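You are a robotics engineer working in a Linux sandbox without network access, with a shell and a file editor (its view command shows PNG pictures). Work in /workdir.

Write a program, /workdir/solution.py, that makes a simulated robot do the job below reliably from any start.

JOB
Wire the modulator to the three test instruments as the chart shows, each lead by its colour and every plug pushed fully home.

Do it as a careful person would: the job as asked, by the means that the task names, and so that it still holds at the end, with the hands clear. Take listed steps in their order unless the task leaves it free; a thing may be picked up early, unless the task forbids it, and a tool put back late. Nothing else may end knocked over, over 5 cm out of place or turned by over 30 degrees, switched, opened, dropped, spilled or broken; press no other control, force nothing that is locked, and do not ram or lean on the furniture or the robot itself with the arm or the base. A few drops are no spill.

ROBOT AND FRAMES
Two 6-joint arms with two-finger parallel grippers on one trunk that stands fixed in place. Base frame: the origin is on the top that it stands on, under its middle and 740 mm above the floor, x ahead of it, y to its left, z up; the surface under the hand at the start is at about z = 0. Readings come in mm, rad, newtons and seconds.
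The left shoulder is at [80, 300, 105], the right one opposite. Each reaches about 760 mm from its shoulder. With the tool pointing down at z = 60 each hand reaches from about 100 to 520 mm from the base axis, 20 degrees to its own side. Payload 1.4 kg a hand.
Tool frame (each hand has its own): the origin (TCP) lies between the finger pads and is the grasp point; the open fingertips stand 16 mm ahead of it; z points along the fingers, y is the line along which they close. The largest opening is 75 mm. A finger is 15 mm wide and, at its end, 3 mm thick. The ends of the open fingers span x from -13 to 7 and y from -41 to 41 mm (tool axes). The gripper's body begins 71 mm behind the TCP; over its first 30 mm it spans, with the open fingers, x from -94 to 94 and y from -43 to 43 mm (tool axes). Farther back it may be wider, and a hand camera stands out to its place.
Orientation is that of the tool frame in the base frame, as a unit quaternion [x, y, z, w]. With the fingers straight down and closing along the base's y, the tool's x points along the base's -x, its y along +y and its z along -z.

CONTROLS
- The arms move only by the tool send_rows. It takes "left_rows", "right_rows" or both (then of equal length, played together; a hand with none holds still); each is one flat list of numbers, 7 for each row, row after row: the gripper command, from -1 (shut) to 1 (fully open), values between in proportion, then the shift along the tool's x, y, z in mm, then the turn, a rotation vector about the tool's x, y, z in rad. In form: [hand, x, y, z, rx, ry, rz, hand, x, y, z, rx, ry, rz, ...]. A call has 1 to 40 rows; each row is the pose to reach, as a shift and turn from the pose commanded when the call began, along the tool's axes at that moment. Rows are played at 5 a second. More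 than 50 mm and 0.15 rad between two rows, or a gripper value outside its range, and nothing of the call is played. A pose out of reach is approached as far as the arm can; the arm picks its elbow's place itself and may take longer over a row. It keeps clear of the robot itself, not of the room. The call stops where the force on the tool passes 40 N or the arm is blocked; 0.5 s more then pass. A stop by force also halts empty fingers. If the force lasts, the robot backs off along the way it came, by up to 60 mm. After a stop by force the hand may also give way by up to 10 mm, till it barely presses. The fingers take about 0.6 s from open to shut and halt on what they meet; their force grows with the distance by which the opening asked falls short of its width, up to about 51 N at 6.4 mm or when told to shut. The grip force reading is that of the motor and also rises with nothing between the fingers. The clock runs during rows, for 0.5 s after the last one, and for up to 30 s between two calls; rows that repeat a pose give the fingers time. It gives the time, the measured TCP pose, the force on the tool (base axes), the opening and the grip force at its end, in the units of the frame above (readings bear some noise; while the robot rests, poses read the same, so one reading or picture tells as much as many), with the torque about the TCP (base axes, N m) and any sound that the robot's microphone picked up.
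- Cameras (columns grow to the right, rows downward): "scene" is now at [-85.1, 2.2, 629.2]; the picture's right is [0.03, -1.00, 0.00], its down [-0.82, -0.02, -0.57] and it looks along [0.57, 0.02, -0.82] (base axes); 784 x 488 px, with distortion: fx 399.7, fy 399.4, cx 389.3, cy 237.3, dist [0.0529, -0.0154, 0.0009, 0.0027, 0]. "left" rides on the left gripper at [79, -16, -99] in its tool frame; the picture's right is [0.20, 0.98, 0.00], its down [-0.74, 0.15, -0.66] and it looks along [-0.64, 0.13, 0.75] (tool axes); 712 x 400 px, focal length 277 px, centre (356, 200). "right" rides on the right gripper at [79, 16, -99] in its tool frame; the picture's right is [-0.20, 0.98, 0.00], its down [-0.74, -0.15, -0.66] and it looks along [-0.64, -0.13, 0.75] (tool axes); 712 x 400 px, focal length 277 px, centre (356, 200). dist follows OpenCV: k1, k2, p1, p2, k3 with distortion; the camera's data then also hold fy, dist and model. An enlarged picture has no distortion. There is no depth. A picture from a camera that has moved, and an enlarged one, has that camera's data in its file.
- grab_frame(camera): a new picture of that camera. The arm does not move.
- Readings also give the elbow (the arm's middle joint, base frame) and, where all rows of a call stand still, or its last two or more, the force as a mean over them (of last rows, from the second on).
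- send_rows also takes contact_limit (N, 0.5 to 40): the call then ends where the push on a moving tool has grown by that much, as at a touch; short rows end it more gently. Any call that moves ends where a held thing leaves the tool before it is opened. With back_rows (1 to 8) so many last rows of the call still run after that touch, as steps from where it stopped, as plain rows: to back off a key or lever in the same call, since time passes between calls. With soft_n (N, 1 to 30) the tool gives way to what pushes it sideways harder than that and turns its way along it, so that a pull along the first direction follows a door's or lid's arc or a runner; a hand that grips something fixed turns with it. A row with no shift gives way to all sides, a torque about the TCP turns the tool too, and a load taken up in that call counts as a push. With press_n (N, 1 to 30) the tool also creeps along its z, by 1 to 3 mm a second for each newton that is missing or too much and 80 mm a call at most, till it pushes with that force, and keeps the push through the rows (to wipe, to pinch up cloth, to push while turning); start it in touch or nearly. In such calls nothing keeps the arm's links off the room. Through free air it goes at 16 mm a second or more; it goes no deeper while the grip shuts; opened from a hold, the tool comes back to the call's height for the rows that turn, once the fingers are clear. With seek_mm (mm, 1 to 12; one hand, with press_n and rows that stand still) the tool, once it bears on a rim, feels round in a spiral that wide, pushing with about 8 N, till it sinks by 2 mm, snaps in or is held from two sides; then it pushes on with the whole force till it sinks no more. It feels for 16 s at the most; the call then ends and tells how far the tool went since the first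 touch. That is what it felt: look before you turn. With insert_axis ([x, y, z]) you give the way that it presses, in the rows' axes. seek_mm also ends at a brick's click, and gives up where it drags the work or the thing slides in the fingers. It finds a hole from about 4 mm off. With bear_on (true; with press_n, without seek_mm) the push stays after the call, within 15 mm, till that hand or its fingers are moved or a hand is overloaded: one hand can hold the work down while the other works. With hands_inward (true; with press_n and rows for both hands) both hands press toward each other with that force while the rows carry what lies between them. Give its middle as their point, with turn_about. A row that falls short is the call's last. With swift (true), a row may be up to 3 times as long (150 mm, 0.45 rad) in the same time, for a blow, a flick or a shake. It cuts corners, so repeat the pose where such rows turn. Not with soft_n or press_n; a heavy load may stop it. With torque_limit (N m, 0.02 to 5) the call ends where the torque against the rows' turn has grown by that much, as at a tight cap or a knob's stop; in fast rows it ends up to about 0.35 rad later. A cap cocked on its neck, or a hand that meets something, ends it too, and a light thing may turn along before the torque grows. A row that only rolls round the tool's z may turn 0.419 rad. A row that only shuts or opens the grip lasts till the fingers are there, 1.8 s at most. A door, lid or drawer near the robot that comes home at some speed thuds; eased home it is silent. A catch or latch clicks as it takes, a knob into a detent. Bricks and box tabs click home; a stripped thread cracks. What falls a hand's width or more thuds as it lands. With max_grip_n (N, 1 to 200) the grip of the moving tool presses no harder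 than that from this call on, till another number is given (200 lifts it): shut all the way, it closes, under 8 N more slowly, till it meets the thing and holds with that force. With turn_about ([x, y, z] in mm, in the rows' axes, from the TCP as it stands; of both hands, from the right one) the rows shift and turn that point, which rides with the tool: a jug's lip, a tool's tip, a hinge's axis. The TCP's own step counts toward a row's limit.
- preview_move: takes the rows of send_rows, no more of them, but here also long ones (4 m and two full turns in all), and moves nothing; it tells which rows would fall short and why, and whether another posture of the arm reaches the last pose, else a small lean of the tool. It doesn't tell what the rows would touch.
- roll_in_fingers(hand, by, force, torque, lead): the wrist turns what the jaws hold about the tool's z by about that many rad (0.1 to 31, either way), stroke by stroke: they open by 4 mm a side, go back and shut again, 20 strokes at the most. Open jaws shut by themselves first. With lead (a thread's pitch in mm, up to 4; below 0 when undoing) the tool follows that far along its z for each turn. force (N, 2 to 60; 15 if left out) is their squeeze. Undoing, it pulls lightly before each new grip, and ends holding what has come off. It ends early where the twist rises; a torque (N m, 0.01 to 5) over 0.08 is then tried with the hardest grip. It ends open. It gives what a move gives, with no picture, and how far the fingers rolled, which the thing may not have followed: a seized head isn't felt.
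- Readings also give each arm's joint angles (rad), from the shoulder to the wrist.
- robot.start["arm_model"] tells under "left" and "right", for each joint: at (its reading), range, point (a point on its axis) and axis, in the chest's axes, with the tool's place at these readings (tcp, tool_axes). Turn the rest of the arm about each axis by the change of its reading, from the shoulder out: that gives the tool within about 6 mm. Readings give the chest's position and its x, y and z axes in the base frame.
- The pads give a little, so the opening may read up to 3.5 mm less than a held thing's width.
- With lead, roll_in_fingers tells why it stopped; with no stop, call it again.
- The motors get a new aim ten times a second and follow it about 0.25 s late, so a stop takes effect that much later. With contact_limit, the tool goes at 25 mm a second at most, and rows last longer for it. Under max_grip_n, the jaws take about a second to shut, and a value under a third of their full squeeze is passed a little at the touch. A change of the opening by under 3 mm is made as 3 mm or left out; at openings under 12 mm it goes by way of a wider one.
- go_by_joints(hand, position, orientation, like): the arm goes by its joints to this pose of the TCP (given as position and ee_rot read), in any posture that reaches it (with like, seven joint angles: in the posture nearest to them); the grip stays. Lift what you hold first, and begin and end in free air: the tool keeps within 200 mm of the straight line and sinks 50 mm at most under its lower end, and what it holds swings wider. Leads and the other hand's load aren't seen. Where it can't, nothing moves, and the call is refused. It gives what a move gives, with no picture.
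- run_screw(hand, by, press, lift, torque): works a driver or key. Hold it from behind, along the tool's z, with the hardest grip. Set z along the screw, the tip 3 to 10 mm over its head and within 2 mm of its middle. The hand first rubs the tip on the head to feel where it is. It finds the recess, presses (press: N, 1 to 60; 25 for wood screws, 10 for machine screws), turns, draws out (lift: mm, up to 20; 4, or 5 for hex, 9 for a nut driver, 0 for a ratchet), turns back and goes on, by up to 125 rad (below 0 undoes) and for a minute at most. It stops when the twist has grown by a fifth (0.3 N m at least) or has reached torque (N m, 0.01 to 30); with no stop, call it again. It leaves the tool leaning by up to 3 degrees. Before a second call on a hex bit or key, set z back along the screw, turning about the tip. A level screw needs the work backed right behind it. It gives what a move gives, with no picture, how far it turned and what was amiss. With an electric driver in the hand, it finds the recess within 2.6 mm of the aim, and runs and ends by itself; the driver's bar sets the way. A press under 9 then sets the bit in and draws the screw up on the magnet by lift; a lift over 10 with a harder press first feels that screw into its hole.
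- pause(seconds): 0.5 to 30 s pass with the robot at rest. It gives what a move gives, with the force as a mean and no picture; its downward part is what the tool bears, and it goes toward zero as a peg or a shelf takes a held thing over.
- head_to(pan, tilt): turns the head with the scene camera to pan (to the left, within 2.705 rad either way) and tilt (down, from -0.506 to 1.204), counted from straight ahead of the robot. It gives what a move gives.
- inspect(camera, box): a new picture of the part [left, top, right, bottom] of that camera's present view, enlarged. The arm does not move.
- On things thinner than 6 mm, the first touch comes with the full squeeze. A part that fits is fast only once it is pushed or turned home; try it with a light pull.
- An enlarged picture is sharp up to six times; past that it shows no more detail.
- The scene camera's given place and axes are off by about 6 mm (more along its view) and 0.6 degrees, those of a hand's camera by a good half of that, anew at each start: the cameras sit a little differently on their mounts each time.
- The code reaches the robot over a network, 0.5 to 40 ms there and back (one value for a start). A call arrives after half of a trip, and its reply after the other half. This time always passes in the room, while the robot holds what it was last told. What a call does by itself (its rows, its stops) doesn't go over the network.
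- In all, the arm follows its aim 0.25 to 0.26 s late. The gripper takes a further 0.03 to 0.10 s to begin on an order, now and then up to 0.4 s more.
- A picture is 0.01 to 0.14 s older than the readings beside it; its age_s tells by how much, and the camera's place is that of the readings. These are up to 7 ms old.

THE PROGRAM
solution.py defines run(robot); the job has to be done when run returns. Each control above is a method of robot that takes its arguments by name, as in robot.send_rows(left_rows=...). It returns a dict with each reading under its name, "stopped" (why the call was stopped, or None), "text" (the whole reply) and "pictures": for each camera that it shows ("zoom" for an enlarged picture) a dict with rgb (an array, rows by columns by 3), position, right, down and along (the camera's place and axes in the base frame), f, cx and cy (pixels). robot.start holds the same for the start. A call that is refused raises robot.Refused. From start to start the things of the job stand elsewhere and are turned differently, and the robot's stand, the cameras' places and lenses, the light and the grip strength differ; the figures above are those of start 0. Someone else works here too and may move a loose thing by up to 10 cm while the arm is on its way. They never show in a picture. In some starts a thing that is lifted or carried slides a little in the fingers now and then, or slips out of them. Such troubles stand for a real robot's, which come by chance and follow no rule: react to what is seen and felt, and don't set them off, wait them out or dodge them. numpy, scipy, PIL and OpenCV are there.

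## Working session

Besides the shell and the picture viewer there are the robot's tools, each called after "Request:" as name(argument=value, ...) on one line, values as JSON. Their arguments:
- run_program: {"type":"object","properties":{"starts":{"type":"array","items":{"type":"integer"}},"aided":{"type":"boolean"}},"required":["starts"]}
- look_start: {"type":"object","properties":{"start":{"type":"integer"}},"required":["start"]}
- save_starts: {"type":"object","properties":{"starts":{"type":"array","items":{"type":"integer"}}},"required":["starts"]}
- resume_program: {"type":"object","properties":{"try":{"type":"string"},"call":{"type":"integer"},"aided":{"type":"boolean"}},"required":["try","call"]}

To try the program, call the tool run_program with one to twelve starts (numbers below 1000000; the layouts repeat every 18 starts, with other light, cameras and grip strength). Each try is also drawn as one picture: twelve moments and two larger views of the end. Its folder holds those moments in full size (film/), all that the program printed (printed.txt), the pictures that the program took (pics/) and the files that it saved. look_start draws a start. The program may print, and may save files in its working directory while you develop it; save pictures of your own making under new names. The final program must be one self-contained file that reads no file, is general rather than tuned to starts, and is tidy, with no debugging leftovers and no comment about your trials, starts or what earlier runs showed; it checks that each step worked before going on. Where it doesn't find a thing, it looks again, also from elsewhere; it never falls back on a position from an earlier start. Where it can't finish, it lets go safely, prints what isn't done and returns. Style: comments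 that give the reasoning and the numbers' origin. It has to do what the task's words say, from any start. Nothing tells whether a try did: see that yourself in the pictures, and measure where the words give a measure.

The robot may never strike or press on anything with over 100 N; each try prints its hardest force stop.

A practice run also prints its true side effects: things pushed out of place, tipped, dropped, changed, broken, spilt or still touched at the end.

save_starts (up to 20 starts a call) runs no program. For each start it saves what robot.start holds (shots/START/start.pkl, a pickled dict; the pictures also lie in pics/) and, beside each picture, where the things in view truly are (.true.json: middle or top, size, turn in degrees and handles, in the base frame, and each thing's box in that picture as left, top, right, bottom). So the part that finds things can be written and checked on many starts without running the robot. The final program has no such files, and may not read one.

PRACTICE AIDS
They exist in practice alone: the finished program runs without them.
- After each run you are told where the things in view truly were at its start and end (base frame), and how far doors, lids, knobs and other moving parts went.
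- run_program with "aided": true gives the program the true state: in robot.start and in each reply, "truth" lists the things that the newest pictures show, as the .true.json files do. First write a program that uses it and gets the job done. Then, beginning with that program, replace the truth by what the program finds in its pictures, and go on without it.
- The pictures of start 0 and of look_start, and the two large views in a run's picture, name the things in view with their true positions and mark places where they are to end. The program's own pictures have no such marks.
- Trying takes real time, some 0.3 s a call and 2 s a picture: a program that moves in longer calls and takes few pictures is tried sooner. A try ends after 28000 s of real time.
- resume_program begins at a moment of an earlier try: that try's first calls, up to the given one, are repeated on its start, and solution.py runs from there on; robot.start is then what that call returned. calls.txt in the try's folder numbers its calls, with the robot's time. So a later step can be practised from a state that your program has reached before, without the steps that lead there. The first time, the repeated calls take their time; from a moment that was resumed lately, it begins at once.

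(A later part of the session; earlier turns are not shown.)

View /workdir/pics/m.png

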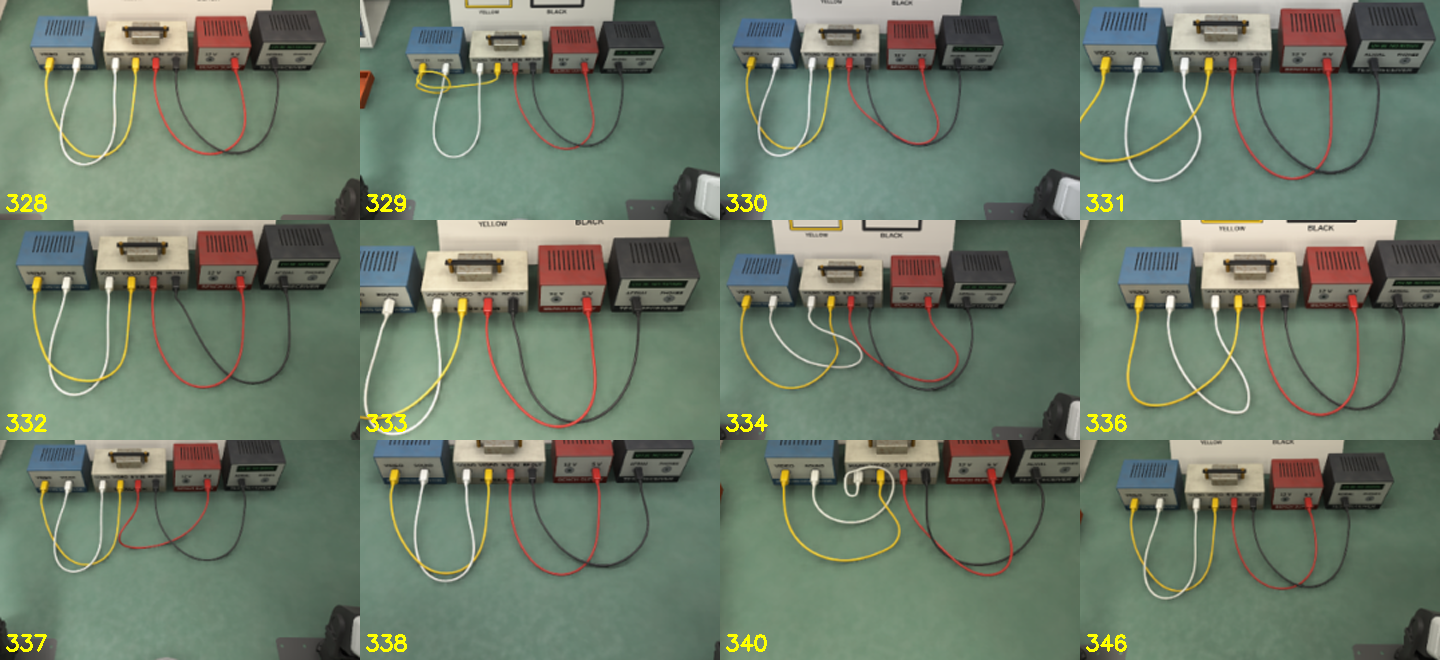

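View /workdir/runs/043_start329/film.png

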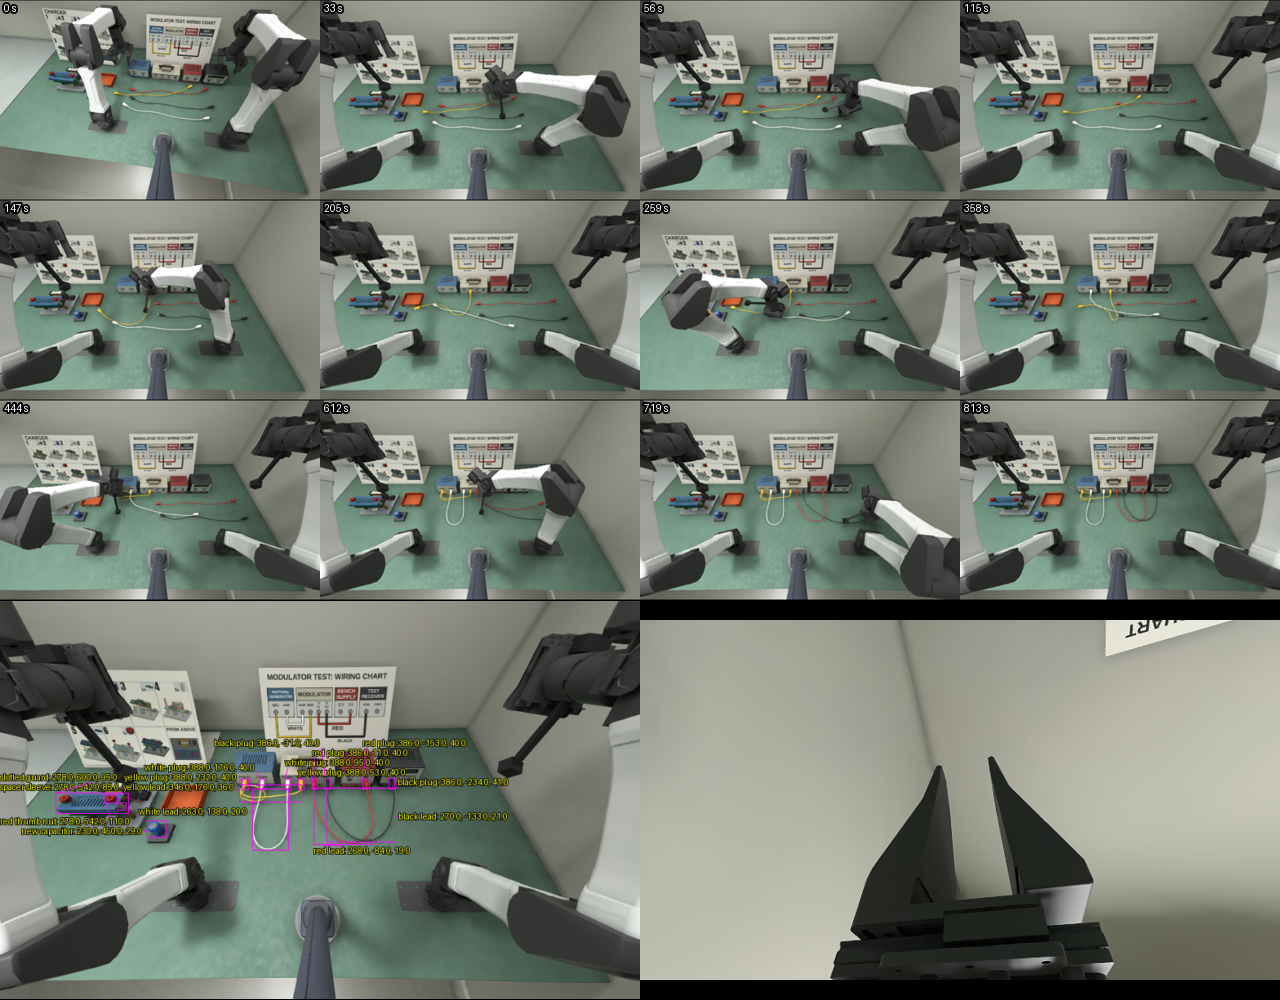

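```bash
cd /workdir && awk '$2>660 && $2<770' runs/043_start329/calls.txt | tr '\n' ';' | cut -c1-3000; echo; ls runs/043_start329/film; ls runs/043_start329/pics | grep png | tail -75 | tr '\n' ' '; cat src/d_arm.py
```

```text
631 661.6 s preview_move;632 664.5 s send_rows;633 664.5 s inspect;634 666.5 s send_rows;635 666.5 s inspect;636 667.9 s send_rows;637 668.8 s send_rows;638 670.3 s send_rows;639 670.4 s preview_move;640 671.9 s send_rows;641 676.4 s send_rows;642 676.5 s inspect;643 680.1 s send_rows;644 680.1 s grab_frame;645 681.6 s send_rows;646 681.6 s grab_frame;647 683.1 s send_rows;648 683.1 s grab_frame;649 684.7 s send_rows;650 684.7 s grab_frame;651 686.3 s send_rows;652 686.3 s grab_frame;653 687.6 s send_rows;654 687.6 s grab_frame;655 689.2 s send_rows;656 689.2 s grab_frame;657 691.0 s send_rows;658 692.1 s send_rows;659 693.2 s send_rows;660 694.4 s send_rows;661 695.5 s send_rows;662 697.8 s send_rows;663 699.8 s send_rows;664 701.5 s send_rows;665 704.2 s send_rows;666 704.2 s inspect;667 704.6 s inspect;668 704.9 s inspect;669 705.2 s inspect;670 705.6 s inspect;671 706.0 s inspect;672 706.4 s inspect;673 706.8 s inspect;674 706.9 s inspect;675 710.6 s preview_move;676 713.7 s send_rows;677 713.7 s inspect;678 716.3 s send_rows;679 716.3 s inspect;680 717.0 s inspect;681 719.0 s send_rows;682 719.9 s send_rows;683 720.9 s pause;684 724.2 s send_rows;685 724.2 s inspect;686 724.5 s inspect;687 724.9 s inspect;688 725.1 s inspect;689 725.5 s inspect;690 726.0 s inspect;691 726.4 s inspect;692 726.8 s inspect;693 726.8 s inspect;694 730.6 s preview_move;695 733.7 s send_rows;696 733.8 s inspect;697 736.1 s send_rows;698 736.1 s inspect;699 737.7 s send_rows;700 738.6 s send_rows;701 740.1 s send_rows;702 740.2 s preview_move;703 741.7 s send_rows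;704 746.5 s send_rows;705 746.5 s inspect;706 750.1 s send_rows;707 750.1 s grab_frame;708 751.6 s send_rows;709 751.6 s grab_frame;710 753.0 s send_rows;711 753.0 s grab_frame;712 754.6 s send_rows;713 754.6 s grab_frame;714 756.2 s send_rows;715 756.2 s grab_frame;716 757.8 s send_rows;717 757.9 s grab_frame;718 759.5 s send_rows;719 759.5 s grab_frame;720 761.0 s send_rows;721 761.0 s grab_frame;722 762.5 s send_rows;723 762.5 s grab_frame;724 764.0 s send_rows;725 764.0 s grab_frame;726 768.2 s send_rows;727 768.2 s grab_frame;728 769.7 s send_rows;729 769.7 s grab_frame;

00_0s.png
01_33s.png
02_56s.png
03_115s.png
04_147s.png
05_205s.png
06_259s.png
07_358s.png
08_444s.png
09_612s.png
10_719s.png
11_813s.png
664_zoom.png 669_zoom.png 670_zoom.png 671_zoom.png 672_zoom.png 673_zoom.png 674_zoom.png 675_zoom.png 676_zoom.png 679_zoom.png 681_zoom.png 688_zoom.png 690_right.png 693_right.png 695_right.png 697_right.png 699_right.png 701_right.png 703_right.png 713_zoom.png 714_zoom.png 715_zoom.png 716_zoom.png 717_zoom.png 718_zoom.png 719_zoom.png 720_zoom.png 721_zoom.png 724_zoom.png 726_zoom.png 727_zoom.png 733_zoom.png 734_zoom.png 735_zoom.png 736_zoom.png 737_zoom.png 738_zoom.png 739_zoom.png 740_zoom.png 741_zoom.png 744_zoom.png 746_zoom.png 753_zoom.png 755_right.png 757_right.png 759_right.png 761_right.png 763_right.png 766_right.png 768_right.png 770_right.png 772_right.png 774_right.png 776_right.png 778_right.png 788_zoom.png 789_zoom.png 790_zoom.png 791_zoom.png 792_zoom.png 793_zoom.png 794_zoom.png 795_zoom.png 797_left.png 799_left.png 801_left.png 803_left.png 815_zoom.png 816_zoom.png 817_zoom.png 818_zoom.png 819_zoom.png 820_zoom.png 821_zoom.png 822_zoom.png 

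# ---------------------------------------------------------------- the arms

JOINTS = [0, 1, 3, 4, 5, 6]     # the readings list seven joints, of which the third never moves
JOINT_STIFFNESS = np.array([260, 220, 220, 15.6, 13.6, 10])     # N m/rad, from pressing on a fixed thing
FULL_OPENING = 75.0
TRAVEL_HEIGHT = 130.0           # of the TCP: the tallest case, the fingertips ahead of it and a margin


class Setback(Exception):
    """A step did not work; the hand withdraws and the job is planned afresh."""


def attempt(move, goal):
    """A move to a place to look from. There are other such places, so a setback is only told."""
    try:
        move(goal)
    except Setback as setback:
        print(f"On the way to a look: {setback}")


class Chain:
    """An arm's kinematics, from the robot's own description."""

    def __init__(self, model, chest):
        self.at = np.array(model["at"])[JOINTS]
        self.low, self.high = np.array(model["range"])[JOINTS].T
        self.points = apply(chest, np.array(model["point"])[JOINTS])
        self.axes = unit(np.array(model["axis"])[JOINTS]) @ chest[:3, :3].T
        self.tool = chest @ pose(model["tcp"], Rotation.from_matrix(np.array(model["tool_axes"]).T).as_matrix())

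    def forward(self, q):
        """The tool's pose, and each joint's place and axis."""
        R, t, points, axes = np.eye(3), np.zeros(3), [], []
        for axis, point, angle in zip(self.axes, self.points, q - self.at):
            points.append(R @ point + t)
            axes.append(R @ axis)
            r = turn(axis * angle)
            R, t = R @ r, t + R @ (point - r @ point)
        return pose(t, R) @ self.tool, np.array(points), np.array(axes)

    def solve(self, T, q=None):
        """Joint angles for a pose, or None where it is out of reach."""
        q = self.at if q is None else q
        for _ in range(40):
            now, points, axes = self.forward(q)
            error = np.r_[(T[:3, 3] - now[:3, 3]) / 200, cv2.Rodrigues(T[:3, :3] @ now[:3, :3].T)[0].ravel()]
            if np.abs(error).max() < 1e-3:
                return q
            J = np.r_[np.cross(axes, now[:3, 3] - points).T / 200, axes.T]
            step = J.T @ np.linalg.solve(J @ J.T + 1e-3 * np.eye(6), error)
            q = np.clip(q + step / max(1, np.abs(step).max() / 0.3), self.low, self.high)
        return None

    def slack(self, q):
        """How far the joints are from their stops."""
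        return -1.0 if q is None else min((q - self.low).min(), (self.high - q).min())

    def wound_up(self, q, force, point):
        """The angles to command so that the soft joints stay at q and press with this force at this point."""
        _, points, axes = self.forward(q)
        return q + np.cross(axes, point - points) @ force / 1000 / JOINT_STIFFNESS


def hand_points(opening):
    """Points on the fingers (measured from pictures), the gripper's body (as given) and the wrist; tool frame."""
    plate = [(x, z) for z in np.arange(FINGER_END, -55, -8)
             for x in np.linspace(FINGER_REAR, np.interp(z, (-50, -31, 16), (-94, -53, -7)), 6)]
    fingers = [(x, side * (opening / 2 + finger_thickness(z)), z) for x, z in plate for side in (1, -1)]
    return np.r_[fingers, grid(np.linspace(-94, 94, 9), (-43, 0, 43), (-71, -101)), grid((-90, 5), (-50, 50), (-170, -280))]


class Hand:
    """One arm with its camera. Poses given to it and told by it are true ones, unless called read."""

    def __init__(self, robot, name, readings):
        self.robot, self.name, self.readings = robot, name, readings
        self.side = 1 if name == "left" else -1
        self.other = None
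        start = robot.start
        chest = pose(start["chest position"], Rotation.from_matrix(np.array(start["chest axes"]).T).as_matrix())
        self.chain = Chain(start["arm_model"][name], chest)
        self.lens = View(start["pictures"][name])
        self.mount = inv(self.read()) @ self.lens.T
        self.command = self.read()
        self.opening = FULL_OPENING
        self.limits = {}                    # for send_rows
        self.snaps = 0
        self.sightings = []
        self.offsets = np.zeros(9)          # six joints' zero errors and a shift of the whole arm
        self.rest = np.zeros(3), np.eye(4)  # where it was last sighted, and what the offsets left unexplained there

    # ------------------------------------------------------------ where it is

    def reading(self, key):
        return np.array(self.readings[f"{self.name}_{key}"], float)

    def read(self):
        return pose(self.reading("position"), Rotation.from_quat(self.reading("ee_rot")).as_matrix())

    def joints(self):
        return self.reading("joint angles")[JOINTS]

    def error(self, q):
        """The true tool pose in the frame of the read one, at these read angles."""
        read = self.chain.forward(q)[0]
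        true = shifted(self.chain.forward(q + self.offsets[:6])[0], self.offsets[6:])
        place, rest = self.rest
        return inv(read) @ true @ between(np.eye(4), rest, np.exp(-np.sum((read[:3, 3] - place) ** 2) / 150 ** 2))

    def tool(self):
        return self.read() @ self.error(self.joints())

    def as_read(self, T):
        """What the readings will say when the tool is truly at T."""
        q = self.chain.solve(T)
        return T @ inv(self.error(self.joints() if q is None else q - self.offsets[:6]))

    def slack(self, *poses):
        """How far the joints keep from their stops at these poses; -1 if one is out of reach."""
        q, least = None, np.inf
        for T in poses:
            q = self.chain.solve(shifted(T, -self.offsets[6:]), q)
            if q is None:
                return -1.0
            least = min(least, self.chain.slack(q - self.offsets[:6]))
        return least

    def sighted(self, true):
        """Learn from a true pose that the camera found: joint errors for everywhere, the rest for near here."""
        q, here = self.joints(), self.chain.forward(self.joints())[0][:3, 3]
        self.rest = here, np.eye(4)
        if all(np.linalg.norm(here - place) > 30 for place, _, _ in self.sightings[-1:]):
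            now, (_, points, axes) = self.tool(), self.chain.forward(q + self.offsets[:6])
            # Least squares, with sightings good to 2 mm and 0.01 rad and errors of some 0.02 rad and 8 mm.
            A = np.block([[np.cross(axes, now[:3, 3] - points).T / 2, np.eye(3) / 2], [axes.T / 0.01, np.zeros((3, 3))]])
            miss = np.r_[(true[:3, 3] - now[:3, 3]) / 2, rotvec(true[:3, :3] @ now[:3, :3].T) / 0.01]
            self.sightings.append((here, A.T @ A, A.T @ (miss + A @ self.offsets)))
            _, normal, right = (sum(part) for part in zip(*self.sightings))
            self.offsets = np.linalg.solve(normal + np.diag([0.02 ** -2] * 6 + [8 ** -2] * 3), right)
        self.rest = here, inv(self.tool()) @ true

    def spheres(self, camera):
        """Middles and radii of balls that cover the arm, with or without its camera."""
        T, points = self.tool(), hand_points(self.opening)[:162:3]
        base, shoulder, elbow, wrist = self.chain.forward(self.joints() + self.offsets[:6])[1][:4] + self.offsets[6:]
        line = [base * (1, 1, 0), shoulder, elbow, wrist, apply(T, (-40, 0, -100))]
        return ([(p, 52) for a, b in zip(line, line[1:]) for p in np.linspace(a, b, 6)]
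                + [(p, 10 if z > -20 else 22) for p, z in zip(apply(T, points), points[:, 2])]
                + [(p, 36) for p in apply(T, np.linspace((0, 0, -110), self.mount[:3, 3] + (10, 0, -10), 4))] * camera)

    # ------------------------------------------------------------ moving

    def rows(self, poses):
        steps = [inv(self.command) @ T for T in poses]
        grip = 2 * self.opening / FULL_OPENING - 1
        return {f"{self.name}_rows": [float(v) for D in steps for v in (grip, *D[:3, 3], *rotvec(D[:3, :3]))]}

    def send(self, poses):
        """Play read poses as rows."""
        for first in range(0, len(poses), 40):
            part = poses[first:first + 40]
            try:
                reply = self.robot.send_rows(**self.rows(part), **self.limits)
            except self.robot.Refused as refusal:
                raise Setback(f"move refused: {refusal}")
            self.readings.update(reply)
            self.snaps += "snap" in reply["text"]
            self.command = part[-1]
            # A row that falls short ends the call too, but is told in the text alone.
            if reply["stopped"] or "out of reach" in reply["text"]:
                # The robot then commands the measured pose, after a stop that of both hands.
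                self.readings.update(self.robot.pause(seconds=0.5))
                for hand in (self, self.other) if reply["stopped"] else (self,):
                    hand.command = hand.read()
                raise Setback(reply["stopped"] or "out of reach")

    def follow(self, poses, step=30.0):
        """Go through read poses in straight lines, easing in and out."""
        poses = [self.command] + list(poses)
        lengths = [max(d / step, a / min(0.004 * step, 0.13), 1e-6) for d, a in map(gap, poses, poses[1:])]
        marks = np.r_[0, np.cumsum(lengths)]
        count = int(np.ceil(marks[-1] + min(1.5, marks[-1] / 2)))
        speed = np.minimum(1, (0.5 + np.minimum(np.arange(count), np.arange(count)[::-1])) / 1.5)
        rows = []
        for s in np.cumsum(speed) / speed.sum() * marks[-1]:
            k = min(np.searchsorted(marks, s, "right"), len(lengths)) - 1
            rows.append(between(poses[k], poses[k + 1], (s - marks[k]) / lengths[k]))
        self.send(rows + [poses[-1]])

    def go(self, *poses, step=30.0):
        self.follow([self.as_read(T) for T in poses], step)

    def route(self, start, goal, height=TRAVEL_HEIGHT):
        """Up to this height, across, and down. Across goes by the joints, so that it stays in reach."""
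        ends = []
        for T in (start, goal):
            # At the end of its reach the arm has to draw in to rise; near a joint's stop it may rise only in part.
            up, inward = np.array([0, 0, max(0, height - T[2, 3])]), unit((self.chain.points[0] - T[:3, 3]) * (1, 1, 0))
            raised = (shifted(T, d) for d in [up + far * inward for far in (0, 30, 60)] + [up * part for part in (0.75, 0.5, 0.25, 0)])
            ends.append(next((q for q in map(self.chain.solve, raised) if q is not None), self.joints()))
        across = [self.chain.forward(q)[0] for q in np.linspace(*ends, 13)]
        floors = np.linspace(min(across[0][2, 3], height), min(across[-1][2, 3], height), 13)
        return [shifted(T, (0, 0, max(0, floor - T[2, 3]))) for T, floor in zip(across, floors)] + [goal]

    def travel(self, goal, height=TRAVEL_HEIGHT, step=40.0):
        goal = self.as_read(goal)
        self.follow(self.route(self.command, goal, height), step)
        # Sag explains 22 mm. A hooked cord holds the soft arm back by more than that with hardly any force.
        distance, angle = gap(self.read(), goal)
        if distance > 25 or angle > 0.12:
            raise Setback("the arm does not get to its place")

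    def swing_to(self, goal):
        """Go by the joints to a pose high up. This does not build on the command reckoned so far, and so renews it."""
        self.follow([shifted(self.command, (0, 0, max(0, TRAVEL_HEIGHT - self.tool()[2, 3])))])
        goal = self.as_read(goal)
        like = np.insert(self.chain.solve(goal), 2, 0)
        self.readings.update(self.robot.go_by_joints(hand=self.name, position=goal[:3, 3].tolist(), like=like.tolist(),
                                                     orientation=Rotation.from_matrix(goal[:3, :3]).as_quat().tolist()))
        self.command = self.read() if self.readings["stopped"] else goal

    def reaches(self, *poses):
        """Whether the arm can travel to the first pose and go on to the others without meeting the robot."""
        poses = [self.as_read(T) for T in poses]
        try:
            reply = self.robot.preview_move(**self.rows(self.route(self.command, poses[0]) + poses[1:]))
        except self.robot.Refused:
            return False
        return "short" not in reply["text"]

    def nudge(self, T, gain=1.0, extra=np.eye(4)):
        """Add what is missing to the command, so that sag and friction are made up for."""
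        now = self.tool()
        self.follow([self.command @ inv(now) @ between(now, T, gain) @ extra], step=15)

    def touch_down(self, T):
        """Lower the fingers over T until they rest on the mat: the soft arm then no longer follows."""
        behind, force = 0.0, self.reading("contact_force")[2]
        for _ in range(8):
            z = self.tool()[2, 3]
            self.nudge(pose((*T[:2, 3], z - 3), T[:3, :3]))
            behind = max(0.0, behind + 2.5 - (z - self.tool()[2, 3]))
            push = self.reading("contact_force")[2] - force
            if behind > 3.5 or push > 12:
                # Shutting fingers add up to 20 N, so the push is eased first; it grows by about 4 N a millimetre.
                self.follow([shifted(self.command, (0, 0, max(0, push - 10) / 4))])
                return

    def wind_up(self, force, point):
        """The change of command that presses with this much more force at a point."""
        q = self.joints()
        return inv(self.chain.forward(q)[0]) @ self.chain.forward(self.chain.wound_up(q, force, point))[0]

    def grip(self, opening):
        self.opening = opening
        try:
            self.send([self.command] * 4)
        except Setback:
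            # A stop halts the fingers too, and takes the strain off them.
            self.send([self.command] * 4)

    def look(self, at=None, radius=30.0):
        """A picture; with at, one enlarged to this radius round that point."""
        camera = self.tool() @ self.mount
        if at is None:
            picture = self.robot.grab_frame(camera=self.name)["pictures"][self.name]
        else:
            Q = apply(inv(camera), at)
            half = radius * self.lens.f[0] / max(Q[2], 30)
            box = self.lens.box_round(self.lens.pixels(Q) + [[-half], [half]])
            picture = self.robot.inspect(camera=self.name, box=box)["pictures"]["zoom"]
        view = View(picture)
        view.T = camera
        return view
```

View /workdir/runs/043_start329/film/10_719s.png

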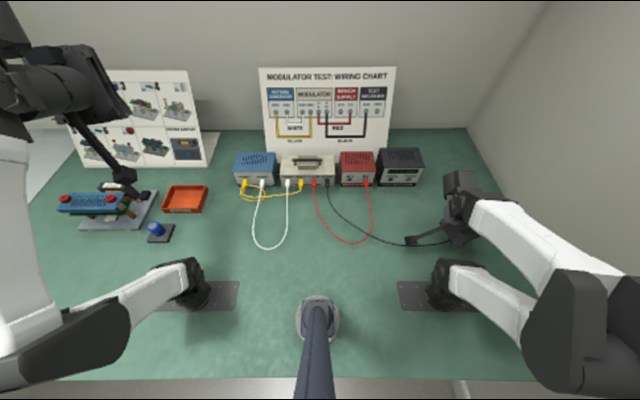

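```bash
cd /workdir && sed -n 1,354p src/f_job.py
```

```text
# ---------------------------------------------------------------- the job

def grasp_pose(lean, flip, x, z):
    """The tool in a plug's frame, with the fingertips' middle at x and their lowest corner at z."""
    return flat_pose(x, 0, z + FINGER_REAR * np.sin(lean), flip) @ pose(R=leaning(lean)) @ pose((0, 0, -FINGER_END))


def plug_box(k):
    """What a plug in socket k takes up, with its stiff sleeve: near, far, right, left, height."""
    return -45, 0, SOCKET_Y[k] - 8, SOCKET_Y[k] + 8, SOCKET_Z + 8


# For plugging in. The fingers are broad plates: upright they would meet the cases' top edges before
# the plug is home, and leaning much more the hand's camera would meet the mat.
GRASP = grasp_pose(np.radians(40), 0, -19.7, -6.6)
# For laying a plug elsewhere. The tips stay 3 to 5 mm up, above most of a cord that lies beside it.
SHIFTING_GRASPS = [grasp_pose(lean, flip, x, z) for x, z in ((-14, -4), (-9, -2), (-19, -2))
                   for lean in (0.25, 0, 0.6) for flip in (0, np.pi)]
# For pulling a plug out by its cord, which is then treated like a plug's body lying at the same place.
CORD_GRASPS = [grasp_pose(lean, flip, -BODY_LENGTH / 2, -BODY_HALF) for lean in (0.15, 0.5) for flip in (0, np.pi)]
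HOVER = 55.0            # the highest place from which the hand's camera still sees the plug
# The held plug is measured here (socket frame): nose down, so that bare mat lies behind its outline.
CHECKPOINT = pose((-70, 0, -8), turn((0, 0.55, 0)))
# From there it rises and comes to the socket from above, so as to pass over a neighbour's cord and not push it ahead.
APPROACH = [shifted(CHECKPOINT, (4, 0, 20)), pose((-40, 0, 10), turn((0, 0.1, 0))), pose((-34, 0, 0))]
RELEASE_OPENING = 26.0  # lets go of the 14 mm body and stays clear of the next plug, 42 mm away
MIN_SLACK = 0.1         # rad: covers the joints' zero errors and sag
MIN_CLEARANCE = 4.0     # what the head's pictures may be off by, against the instruments
CLEAR = 0.45            # open plugs score over 0.6 in a survey, other things under 0.4
HOME = 0.8              # by how much a plug that is fully home may seem to stand out
CAUGHT = 2.0            # a plug has about 1.5 mm of play behind its catch; off it, it stands out by 2.6 or more
MAX_MOVES = 40

Plug = namedtuple("Plug", "colour pose clarity")
# To a socket or to a spot; the thing taken may be a piece of cord, and the aim may be to draw another plug along.
Move = namedtuple("Move", "plug hand grasp socket spot by_cord draws", defaults=(None, None, False, False))
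# A loose plug and its lead's other loose one (each None if not seen), its traced cord, and the length missing between them.
End = namedtuple("End", "colour plug partner cord unseen")
# Without a move to a socket, the end is to be laid elsewhere, or drawn out, or lifted off another lead.
Option = namedtuple("Option", "end move draws lifts", defaults=(None, False, False))


class Job:
    def __init__(self, robot):
        self.robot, self.readings = robot, dict(robot.start)
        self.hands = left, right = [Hand(robot, name, self.readings) for name in ("left", "right")]
        left.other, right.other = right, left
        self.scene = None       # the scene camera's whole picture
        self.row = None
        self.wiring = None      # colour: its two sockets
        self.serves = {}        # socket: the hands that can push a plug into it
        self.plugged = {}       # socket: colour
        self.proud = {}         # socket: by how much its plug stands out
        self.made = []          # all moves so far
        self.failures = []      # the moves that came to nothing
        self.seen_close = []    # the plugs' poses as the hands' cameras found them

    # ------------------------------------------------------------ getting one's bearings

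    def socket(self, k):
        return self.row @ pose((0, SOCKET_Y[k], SOCKET_Z))

    def park(self, hand):
        """High and drawn back, where the arm hides least of the mat."""
        T = flat_pose(290, hand.side * 360, 370, hand.side * 0.28) @ pose(R=leaning(1.1))
        try:
            hand.travel(T, step=45)
        except Setback as setback:
            print(f"Parking the {hand.name} hand: {setback}")
            hand.swing_to(T)

    def turn_head(self, pan, tilt):
        self.readings.update(self.robot.head_to(pan=pan, tilt=tilt))
        self.scene = View(self.robot.grab_frame(camera="scene")["pictures"]["scene"])

    def enlarge(self, points):
        """A scene picture of these points of the row frame."""
        box = self.scene.box_round(self.scene.project(apply(self.row, points)))
        return View(self.robot.inspect(camera="scene", box=box)["pictures"]["zoom"])

    def sight(self, hand):
        """Find the tool's true pose from the instruments' fronts in its camera."""
        view = hand.look()
        found = track_row(view, inv(view.T) @ self.row, apply(inv(self.row), hand.tool()[:3, 3]))
        if found is not None:
            hand.sighted(self.row @ inv(found) @ inv(hand.mount))
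        return found is not None

    def calibrate(self, hand):
        """The camera's place from the fingertips against the mat, then the joints' errors from the row."""
        for y in (190, 130, 70):
            attempt(hand.travel, flat_pose(min(self.row[0, 3] - 125, 300), hand.side * y, 130, -hand.side * 0.3) @ pose(R=leaning(0.1)))
            mount, share = fit_mount(hand.look(apply(hand.tool(), (5, 0, 8)), 32), hand.mount, FULL_OPENING)
            if share > 0.45:
                hand.mount = mount
                break
        for y, yaw in ((170, 0), (60, -0.3), (-40, 0.4), (120, 0.2), (0, 0)):
            T = self.row @ flat_pose(-100, hand.side * y, 80, hand.side * yaw) @ pose(R=leaning(0.6))
            if len(hand.sightings) < 3 and hand.slack(T) > MIN_SLACK and hand.reaches(T):
                attempt(hand.go, T)
                self.sight(hand)
        if not hand.sightings:
            raise Setback(f"the {hand.name} camera does not find the instruments")

    def prepare(self):
        for hand in self.hands:
            self.park(hand)
        for pan, tilt in ((0, 0.95), (0.2, 0.85), (-0.2, 0.85), (0, 0.75)):
            self.turn_head(pan, tilt)
            self.row = locate_row(self.scene)
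            if self.row is not None:
                self.wiring = read_chart(self.enlarge(chart_plane(*grid((-260, 260), (80, 240)).T)), self.row)
            if self.wiring:
                break
        else:
            raise Setback("the instruments and their chart are not to be seen")
        for hand in self.hands:
            self.calibrate(hand)
            self.park(hand)
        for k in sum(self.wiring.values(), ()):
            self.serves[k] = [hand for hand in self.hands if self.can_serve(hand, k)]

    def surveys(self):
        """Looks at the mat: from the head, also at its edges if a plug is missing, and at last with the hands."""
        def survey(views, looking=None):
            return Survey(self.row, views, sum((hand.spheres(hand is not looking) for hand in self.hands), [(np.zeros(3), 65)]))

        (near, right), (far, left) = AREA
        views = [self.enlarge(grid((90 - self.row[0, 3], far), sides, (0,))) for sides in ((-470, -30), (-50, 390))]
        seen = survey(views)
        if any(sum(clarity > CLEAR for clarity, _ in seen.plugs(colour)) < len(self.open_sockets(colour)) for colour in COLOURS):
            self.turn_head(0, 1.15)
            seen = survey([self.enlarge(grid((near, far), (y - 240, y + 240), (0,))) for y in (right + 240, left - 240)] + views)
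            self.turn_head(0, 0.95)
        yield seen
        for hand in self.hands:
            # From over the middle, towards the foot of the other arm.
            T = flat_pose(240, hand.side * 30, 170, -hand.side * 1.9) @ pose(R=leaning(0))
            if hand.reaches(T):
                attempt(hand.travel, T)
                seen = survey([hand.look()], hand)
                self.park(hand)
                yield seen

    def check_seats(self):
        """A cord that was tugged may have drawn its plug out again, wholly or in part."""
        out = {k: standing_out(self.enlarge([(-10, SOCKET_Y[k], SOCKET_Z)]), self.row, k) for k in self.plugged}
        self.plugged = {k: colour for k, colour in self.plugged.items() if out[k] is not None}
        self.proud = {k: out[k] for k in self.plugged if out[k] > HOME}

    # ------------------------------------------------------------ planning

    def clearance(self, T, opening=30.0, load=np.zeros((0, 3)), boxes=None):
        """How far the hand at T, and these points that it carries, keep off what stands on the bench."""
        if boxes is None:
            boxes = [(0, CASE_DEPTH, right, left, top) for left, right, top in CASES] + BESIDE + [plug_box(k) for k in self.plugged]
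        x0, x1, y0, y1, top = np.array(boxes).T
        x, y, z = apply(inv(self.row) @ T, np.r_[hand_points(opening), load]).T[..., None]
        return np.max([x0 - x, x - x1, y0 - y, y - y1, z - top], 0).min()

    def ease(self, hand, G):
        """How well a hand can come down to a grasp G: the joints' slack, or -1."""
        return hand.slack(G, shifted(G, (0, 0, HOVER))) if self.clearance(G) > MIN_CLEARANCE else -1.0

    def comes_down(self, hand, *grasps):
        """Whether the way there is free, and the robot's own body leaves room for grasps that may turn out 8 mm off."""
        above, shifts = shifted(grasps[0], (0, 0, HOVER)), grid((-8, 8), (-8, 8), (0,))
        return (min(map(self.clearance, hand.route(hand.tool(), above)[:-1])) > 2 * MIN_CLEARANCE
                and hand.reaches(above, *(shifted(G, d) for G in grasps for d in shifts)))

    def can_serve(self, hand, k):
        S, chain = self.socket(k), hand.chain
        poses = [S @ P @ GRASP for P in (CHECKPOINT, *APPROACH, pose((-45, 0, 0)), np.eye(4))]
        postures = [chain.solve(T) for T in poses]
        if postures[-1] is not None:
            postures.append(chain.wound_up(postures[-1], MAX_PUSH * S[:3, 0], S[:3, 3]))
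        return min(map(chain.slack, postures)) > MIN_SLACK and hand.reaches(*poses)

    def open_sockets(self, colour):
        return [k for k in self.wiring[colour] if k not in self.plugged]

    def failed(self, plug, by_cord=False):
        """The moves that came to nothing with this plug where it lies now."""
        return [move for move in self.failures
                if move.plug.colour == plug.colour and move.by_cord == by_cord and gap(move.plug.pose @ MIDDLE, plug.pose @ MIDDLE)[0] < 25]

    def draws_made(self, colour):
        return sum(move.draws and move.plug.colour == colour for move in self.made)

    def idle_moves(self, colour):
        """How often this lead has been shifted since one of its plugs was last taken to a socket."""
        moves = [move for move in self.made[::-1] if move.plug.colour == colour]
        return next((count for count, move in enumerate(moves) if move.socket is not None), len(moves))

    def refined(self, P):
        """A plug that has been seen from close by, and still lies there, is known better from that."""
        return next((Q for Q in self.seen_close[::-1] if gap(P @ MIDDLE, Q @ MIDDLE)[0] < 10 and gap(P, Q)[1] < 0.15), P)

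    def loose_plugs(self, survey):
        plugs = []
        for colour in COLOURS:
            found = [Plug(colour, self.refined(P), clarity) for clarity, P in survey.plugs(colour)]
            found = [plug for plug in found if len(self.failed(plug)) < (5 if plug.clarity > CLEAR else 1)]
            plugs += found[:len(self.open_sockets(colour))]
        return plugs

    def loose_end(self, survey, colour, plug, partner):
        """The cord may run out of sight, so it is traced from both ends."""
        other, _ = self.other_end(colour, partner)
        forth, back = (np.zeros(0) if P is None else survey.trace(colour, P) for P in (plug and plug.pose, other))
        cord, unseen = (forth, 0) if len(forth) >= len(back) else (back[::-1], CORD_LENGTH - STEP * len(back))
        return End(colour, plug, partner, cord, unseen)

    def own_socket(self, end):
        """The ends keep their sides, so that the lead is not twisted."""
        P, partner = end.plug.pose, end.partner
        lies_left = P[1, 3] > partner.pose[1, 3] if partner else np.sin(heading(P)) > 0
        return self.open_sockets(end.colour)[0 if lies_left else -1]

    def slack(self, end):
        """How much nearer to the lead's other loose end this one comes when it is plugged in."""
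        if len(self.open_sockets(end.colour)) == 1 or not (end.partner or len(end.cord) > 20):
            return 0.0
        far = self.flat(end.partner.pose)[0] if end.partner else end.cord[-1]
        return abs(self.flat(end.plug.pose)[0] - far) - abs(1j * SOCKET_Y[self.own_socket(end)] - far)

    def direct_moves(self, end):
        """The ways to take a plug from where it lies to a socket, each with its merit."""
        plug, failed = end.plug, self.failed(end.plug)
        if sum(move.socket is not None for move in failed) >= 2:
            return
        for hand in self.hands:
            ease = self.ease(hand, plug.pose @ GRASP)
            reach = np.linalg.norm(plug.pose[:2, 3] - hand.chain.points[0, :2])     # the nearer hand is the more exact
            for k in self.open_sockets(end.colour):
                if ease > MIN_SLACK and hand in self.serves[k]:
                    merit = min(ease, 0.4) - reach / 1500 - 0.5 * sum(move.hand is hand for move in failed)
                    yield merit - 0.9 * (k != self.own_socket(end)), Move(plug, hand, GRASP, socket=k)

    def flat(self, T):
        """Place and heading in the row frame, each as x + iy."""
        T = inv(self.row) @ T
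        return complex(*T[:2, 3]), np.exp(1j * heading(T))

    def lying(self, place, way):
        return self.row @ flat_pose(place.real, place.imag, BODY_HALF, np.angle(way)) @ inv(MIDDLE)

    def other_end(self, colour, partner):
        """The pose of a lead's other plug, or None, and whether it is plugged in."""
        fixed = [self.socket(k) for k in self.wiring[colour] if k in self.plugged]
        return fixed[0] if fixed else partner and partner.pose, bool(fixed)

    def spots(self, survey, end):
        """Bare places from which the plug could go straight to a socket, those that ask least of the cord first."""
        plug, sockets = end.plug, self.open_sockets(end.colour)
        x, y, yaw = grid(range(-290, -60, 20), range(-275, 276, 25), np.radians(range(-162, 163, 18))).T
        places, ways, (place, way) = x + 1j * y, np.exp(1j * yaw), self.flat(plug.pose @ MIDDLE)
        # The cord is springy: a plug best stays where it is laid if it is swung round the lead's other end.
        other, fixed = self.other_end(end.colour, end.partner)
        anchor = place - CORD_LENGTH * way if other is None else self.flat(other @ pose((-45, 0, 0)))[0]
        chords, chord = places - anchor, place - anchor
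        room = survey.at(survey.room, on_mat(places[:, None] + ways[:, None] * (-16, 0, 19), BODY_HALF)).min(1)
        costs = (np.abs(places - place) / 130 + 1.5 * np.abs(np.angle(ways * chord / (way * chords + 1e-9)))
                 + np.maximum(0, abs(chord) - np.abs(chords)) / 100 + np.maximum(0, 28 - room) / 5
                 + 2 * sum(survey.twists(plug.colour, end.cord, places).values()))
        allowed = (np.abs(places - place) > 35) & (x + self.row[0, 3] > 150)
        if fixed:
            allowed &= np.abs(chords) < max(CORD_LENGTH - 50, abs(chord))
        # The cord may still turn the plug when it is let go; where it has done so before, more is allowed for.
        used = np.array([self.flat(move.spot @ MIDDLE)[0] for move in self.made
                         if move.spot is not None and move.plug.colour == plug.colour])
        turns = np.array([0, -0.3, 0.3]) * (2 if any(np.abs(used - place) < 25) else 1)
        costs += 0.5 * (np.abs(places[:, None] - used) < 30).sum(1)
        for i in np.flatnonzero(allowed)[np.argsort(costs[allowed])][:1500]:
            spot = self.lying(places[i], ways[i])
            grasps = [about_middle(spot, angles=(0, 0, turned)) @ GRASP for turned in turns]
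            if any(all(self.ease(hand, G) > 2 * MIN_SLACK for G in grasps) and self.comes_down(hand, *grasps)
                   for hand in self.hands if any(hand in self.serves[k] for k in sockets)):
                yield spot

    def holds(self, survey, plug, by_cord=False):
        """The hands and grasps that could take a plug or a piece of cord just to move it, the best first."""
        sure, doubtful = [], []
        for grasp, hand in product(CORD_GRASPS if by_cord else SHIFTING_GRASPS, self.hands):
            G = plug.pose @ grasp
            ease = self.ease(hand, G)
            if ease > MIN_SLACK / 2 and self.comes_down(hand, G):
                again = sum(move.hand is hand and gap(move.grasp, grasp)[1] < 0.1 for move in self.failed(plug, by_cord))
                crowding = survey.crowding(plug.colour, plug.pose, apply(grasp, (0, 0, FINGER_END))[0])
                merit = min(ease, 0.3) + min(self.clearance(G), 12) / 40 - 0.2 * again - crowding
                (doubtful if again or ease < MIN_SLACK else sure).append((round(merit, 1), hand, grasp))
        return [hold[1:] for hold in sorted(sure or doubtful, key=lambda hold: -hold[0])]

    def transfer(self, survey, plug, spots, by_cord=False):
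        """The move to the first of these spots that one of the holds allows, or None."""
        holds = self.holds(survey, plug, by_cord)
        for spot in islice(spots, 25 if holds else 0):
            for hand, grasp in holds:
                if self.ease(hand, spot @ grasp) > MIN_SLACK:
                    # The wrist must not take the long way round, which would wind the cord on the fingers.
                    route = hand.route(plug.pose @ grasp, spot @ grasp, 0)
                    swing = np.ptp(np.unwrap([heading(T @ inv(grasp)) for T in route]))
                    if swing < 3.3 and self.comes_down(hand, spot @ grasp):
                        return Move(plug, hand, grasp, spot=spot, by_cord=by_cord)
        return None

    def precedes(self, colour, other):
        """Whether a lead is still to be plugged in, and wholly to the left of the other."""
        return bool(self.open_sockets(colour)) and max(self.wiring[colour]) < min(self.wiring[other])

    def border(self, colour):
        """The row's y beyond which the loops of the leads that precede this one will lie."""
        left = [max(self.wiring[other]) for other in COLOURS if self.precedes(other, colour)]
        return SOCKET_Y[max(left)] - 60 if left else np.inf

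    def remoteness(self, colour, places):
        """How far these places lie outside the part of the mat from which a plug is easily taken to its socket."""
        trunk, *arms = (self.flat(pose(p))[0] for p in [np.zeros(3)] + [hand.chain.points[0] for hand in self.hands])
        right = np.clip(SOCKET_Y[max(self.wiring[colour])] - 310, -430, -230)
        beyond = [places.real + 90, places.imag - 230, right - places.imag, 0.3 * (trunk.real + 210 - places.real)]
        return np.maximum(0, beyond + [160 - np.abs(places - trunk)] + [210 - np.abs(places - arm) for arm in arms]).sum(0)

    def pinned(self, survey, end):
        """How much of this cord has to come out from under other leads before its plug is carried off, or 0."""
        colour, _, _, cord, unseen = end
        goal, length = complex(-110, SOCKET_Y[self.open_sockets(colour)].mean()), 0
        for other, along in survey.lying_over(colour, cord).items():
            # Carried back over that lead, the plug hooks it. That may pull it out, unless there is cord to spare.
            hooks = survey.at(survey.shares[other], on_mat(np.linspace(cord[0], goal, 300), BODY_HALF)).max() > 0.5
            place, fixed = cord[max(0, int(along[0] / STEP))], -45 + 1j * SOCKET_Y[[k for k in self.wiring[other] if k in self.plugged]]
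            # A lead with a loose end would only be dragged along; it matters just where it lies on the plug itself.
            on_plug = unseen + along[0] < (20 if len(fixed) == 2 else -10)
            if on_plug or hooks and any(np.abs(goal - fixed) > np.abs(place - fixed) + unseen + along[0] - 40):
                length = max(length, along[-1], STEP)
        return length

    def handles(self, survey, end, pinned):
        """Where a lead can be taken to draw its plug out: index along the cord, the piece, and whether that is cord."""
        colour, _, partner, cord, unseen = end
        if partner:
            yield len(cord) + 5, partner, False
        # From a socket the cord hangs in the air for some 130 mm.
        last = (CORD_LENGTH - unseen - 130) / STEP if len(self.open_sockets(colour)) == 1 else np.inf
        for i in range(int(pinned / STEP) + (7 if pinned else 2), int(min(len(cord) - 2, last)), 3):
            piece = Plug(colour, self.lying(cord[i], cord[i - 2] - cord[i + 2]), 1.0)
            if survey.crowding(colour, piece.pose, -BODY_LENGTH / 2) < 0.03:
                yield i, piece, True

    def landing(self, survey, colour, laid):
        """On how many of the leads that precede it a cord would come to lie, for each way in which it may be laid."""
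        return sum((survey.at(survey.near[other], on_mat(laid, BODY_HALF)).max(0) for other in COLOURS if self.precedes(other, colour)),
                   np.zeros(laid.shape[1]))
```

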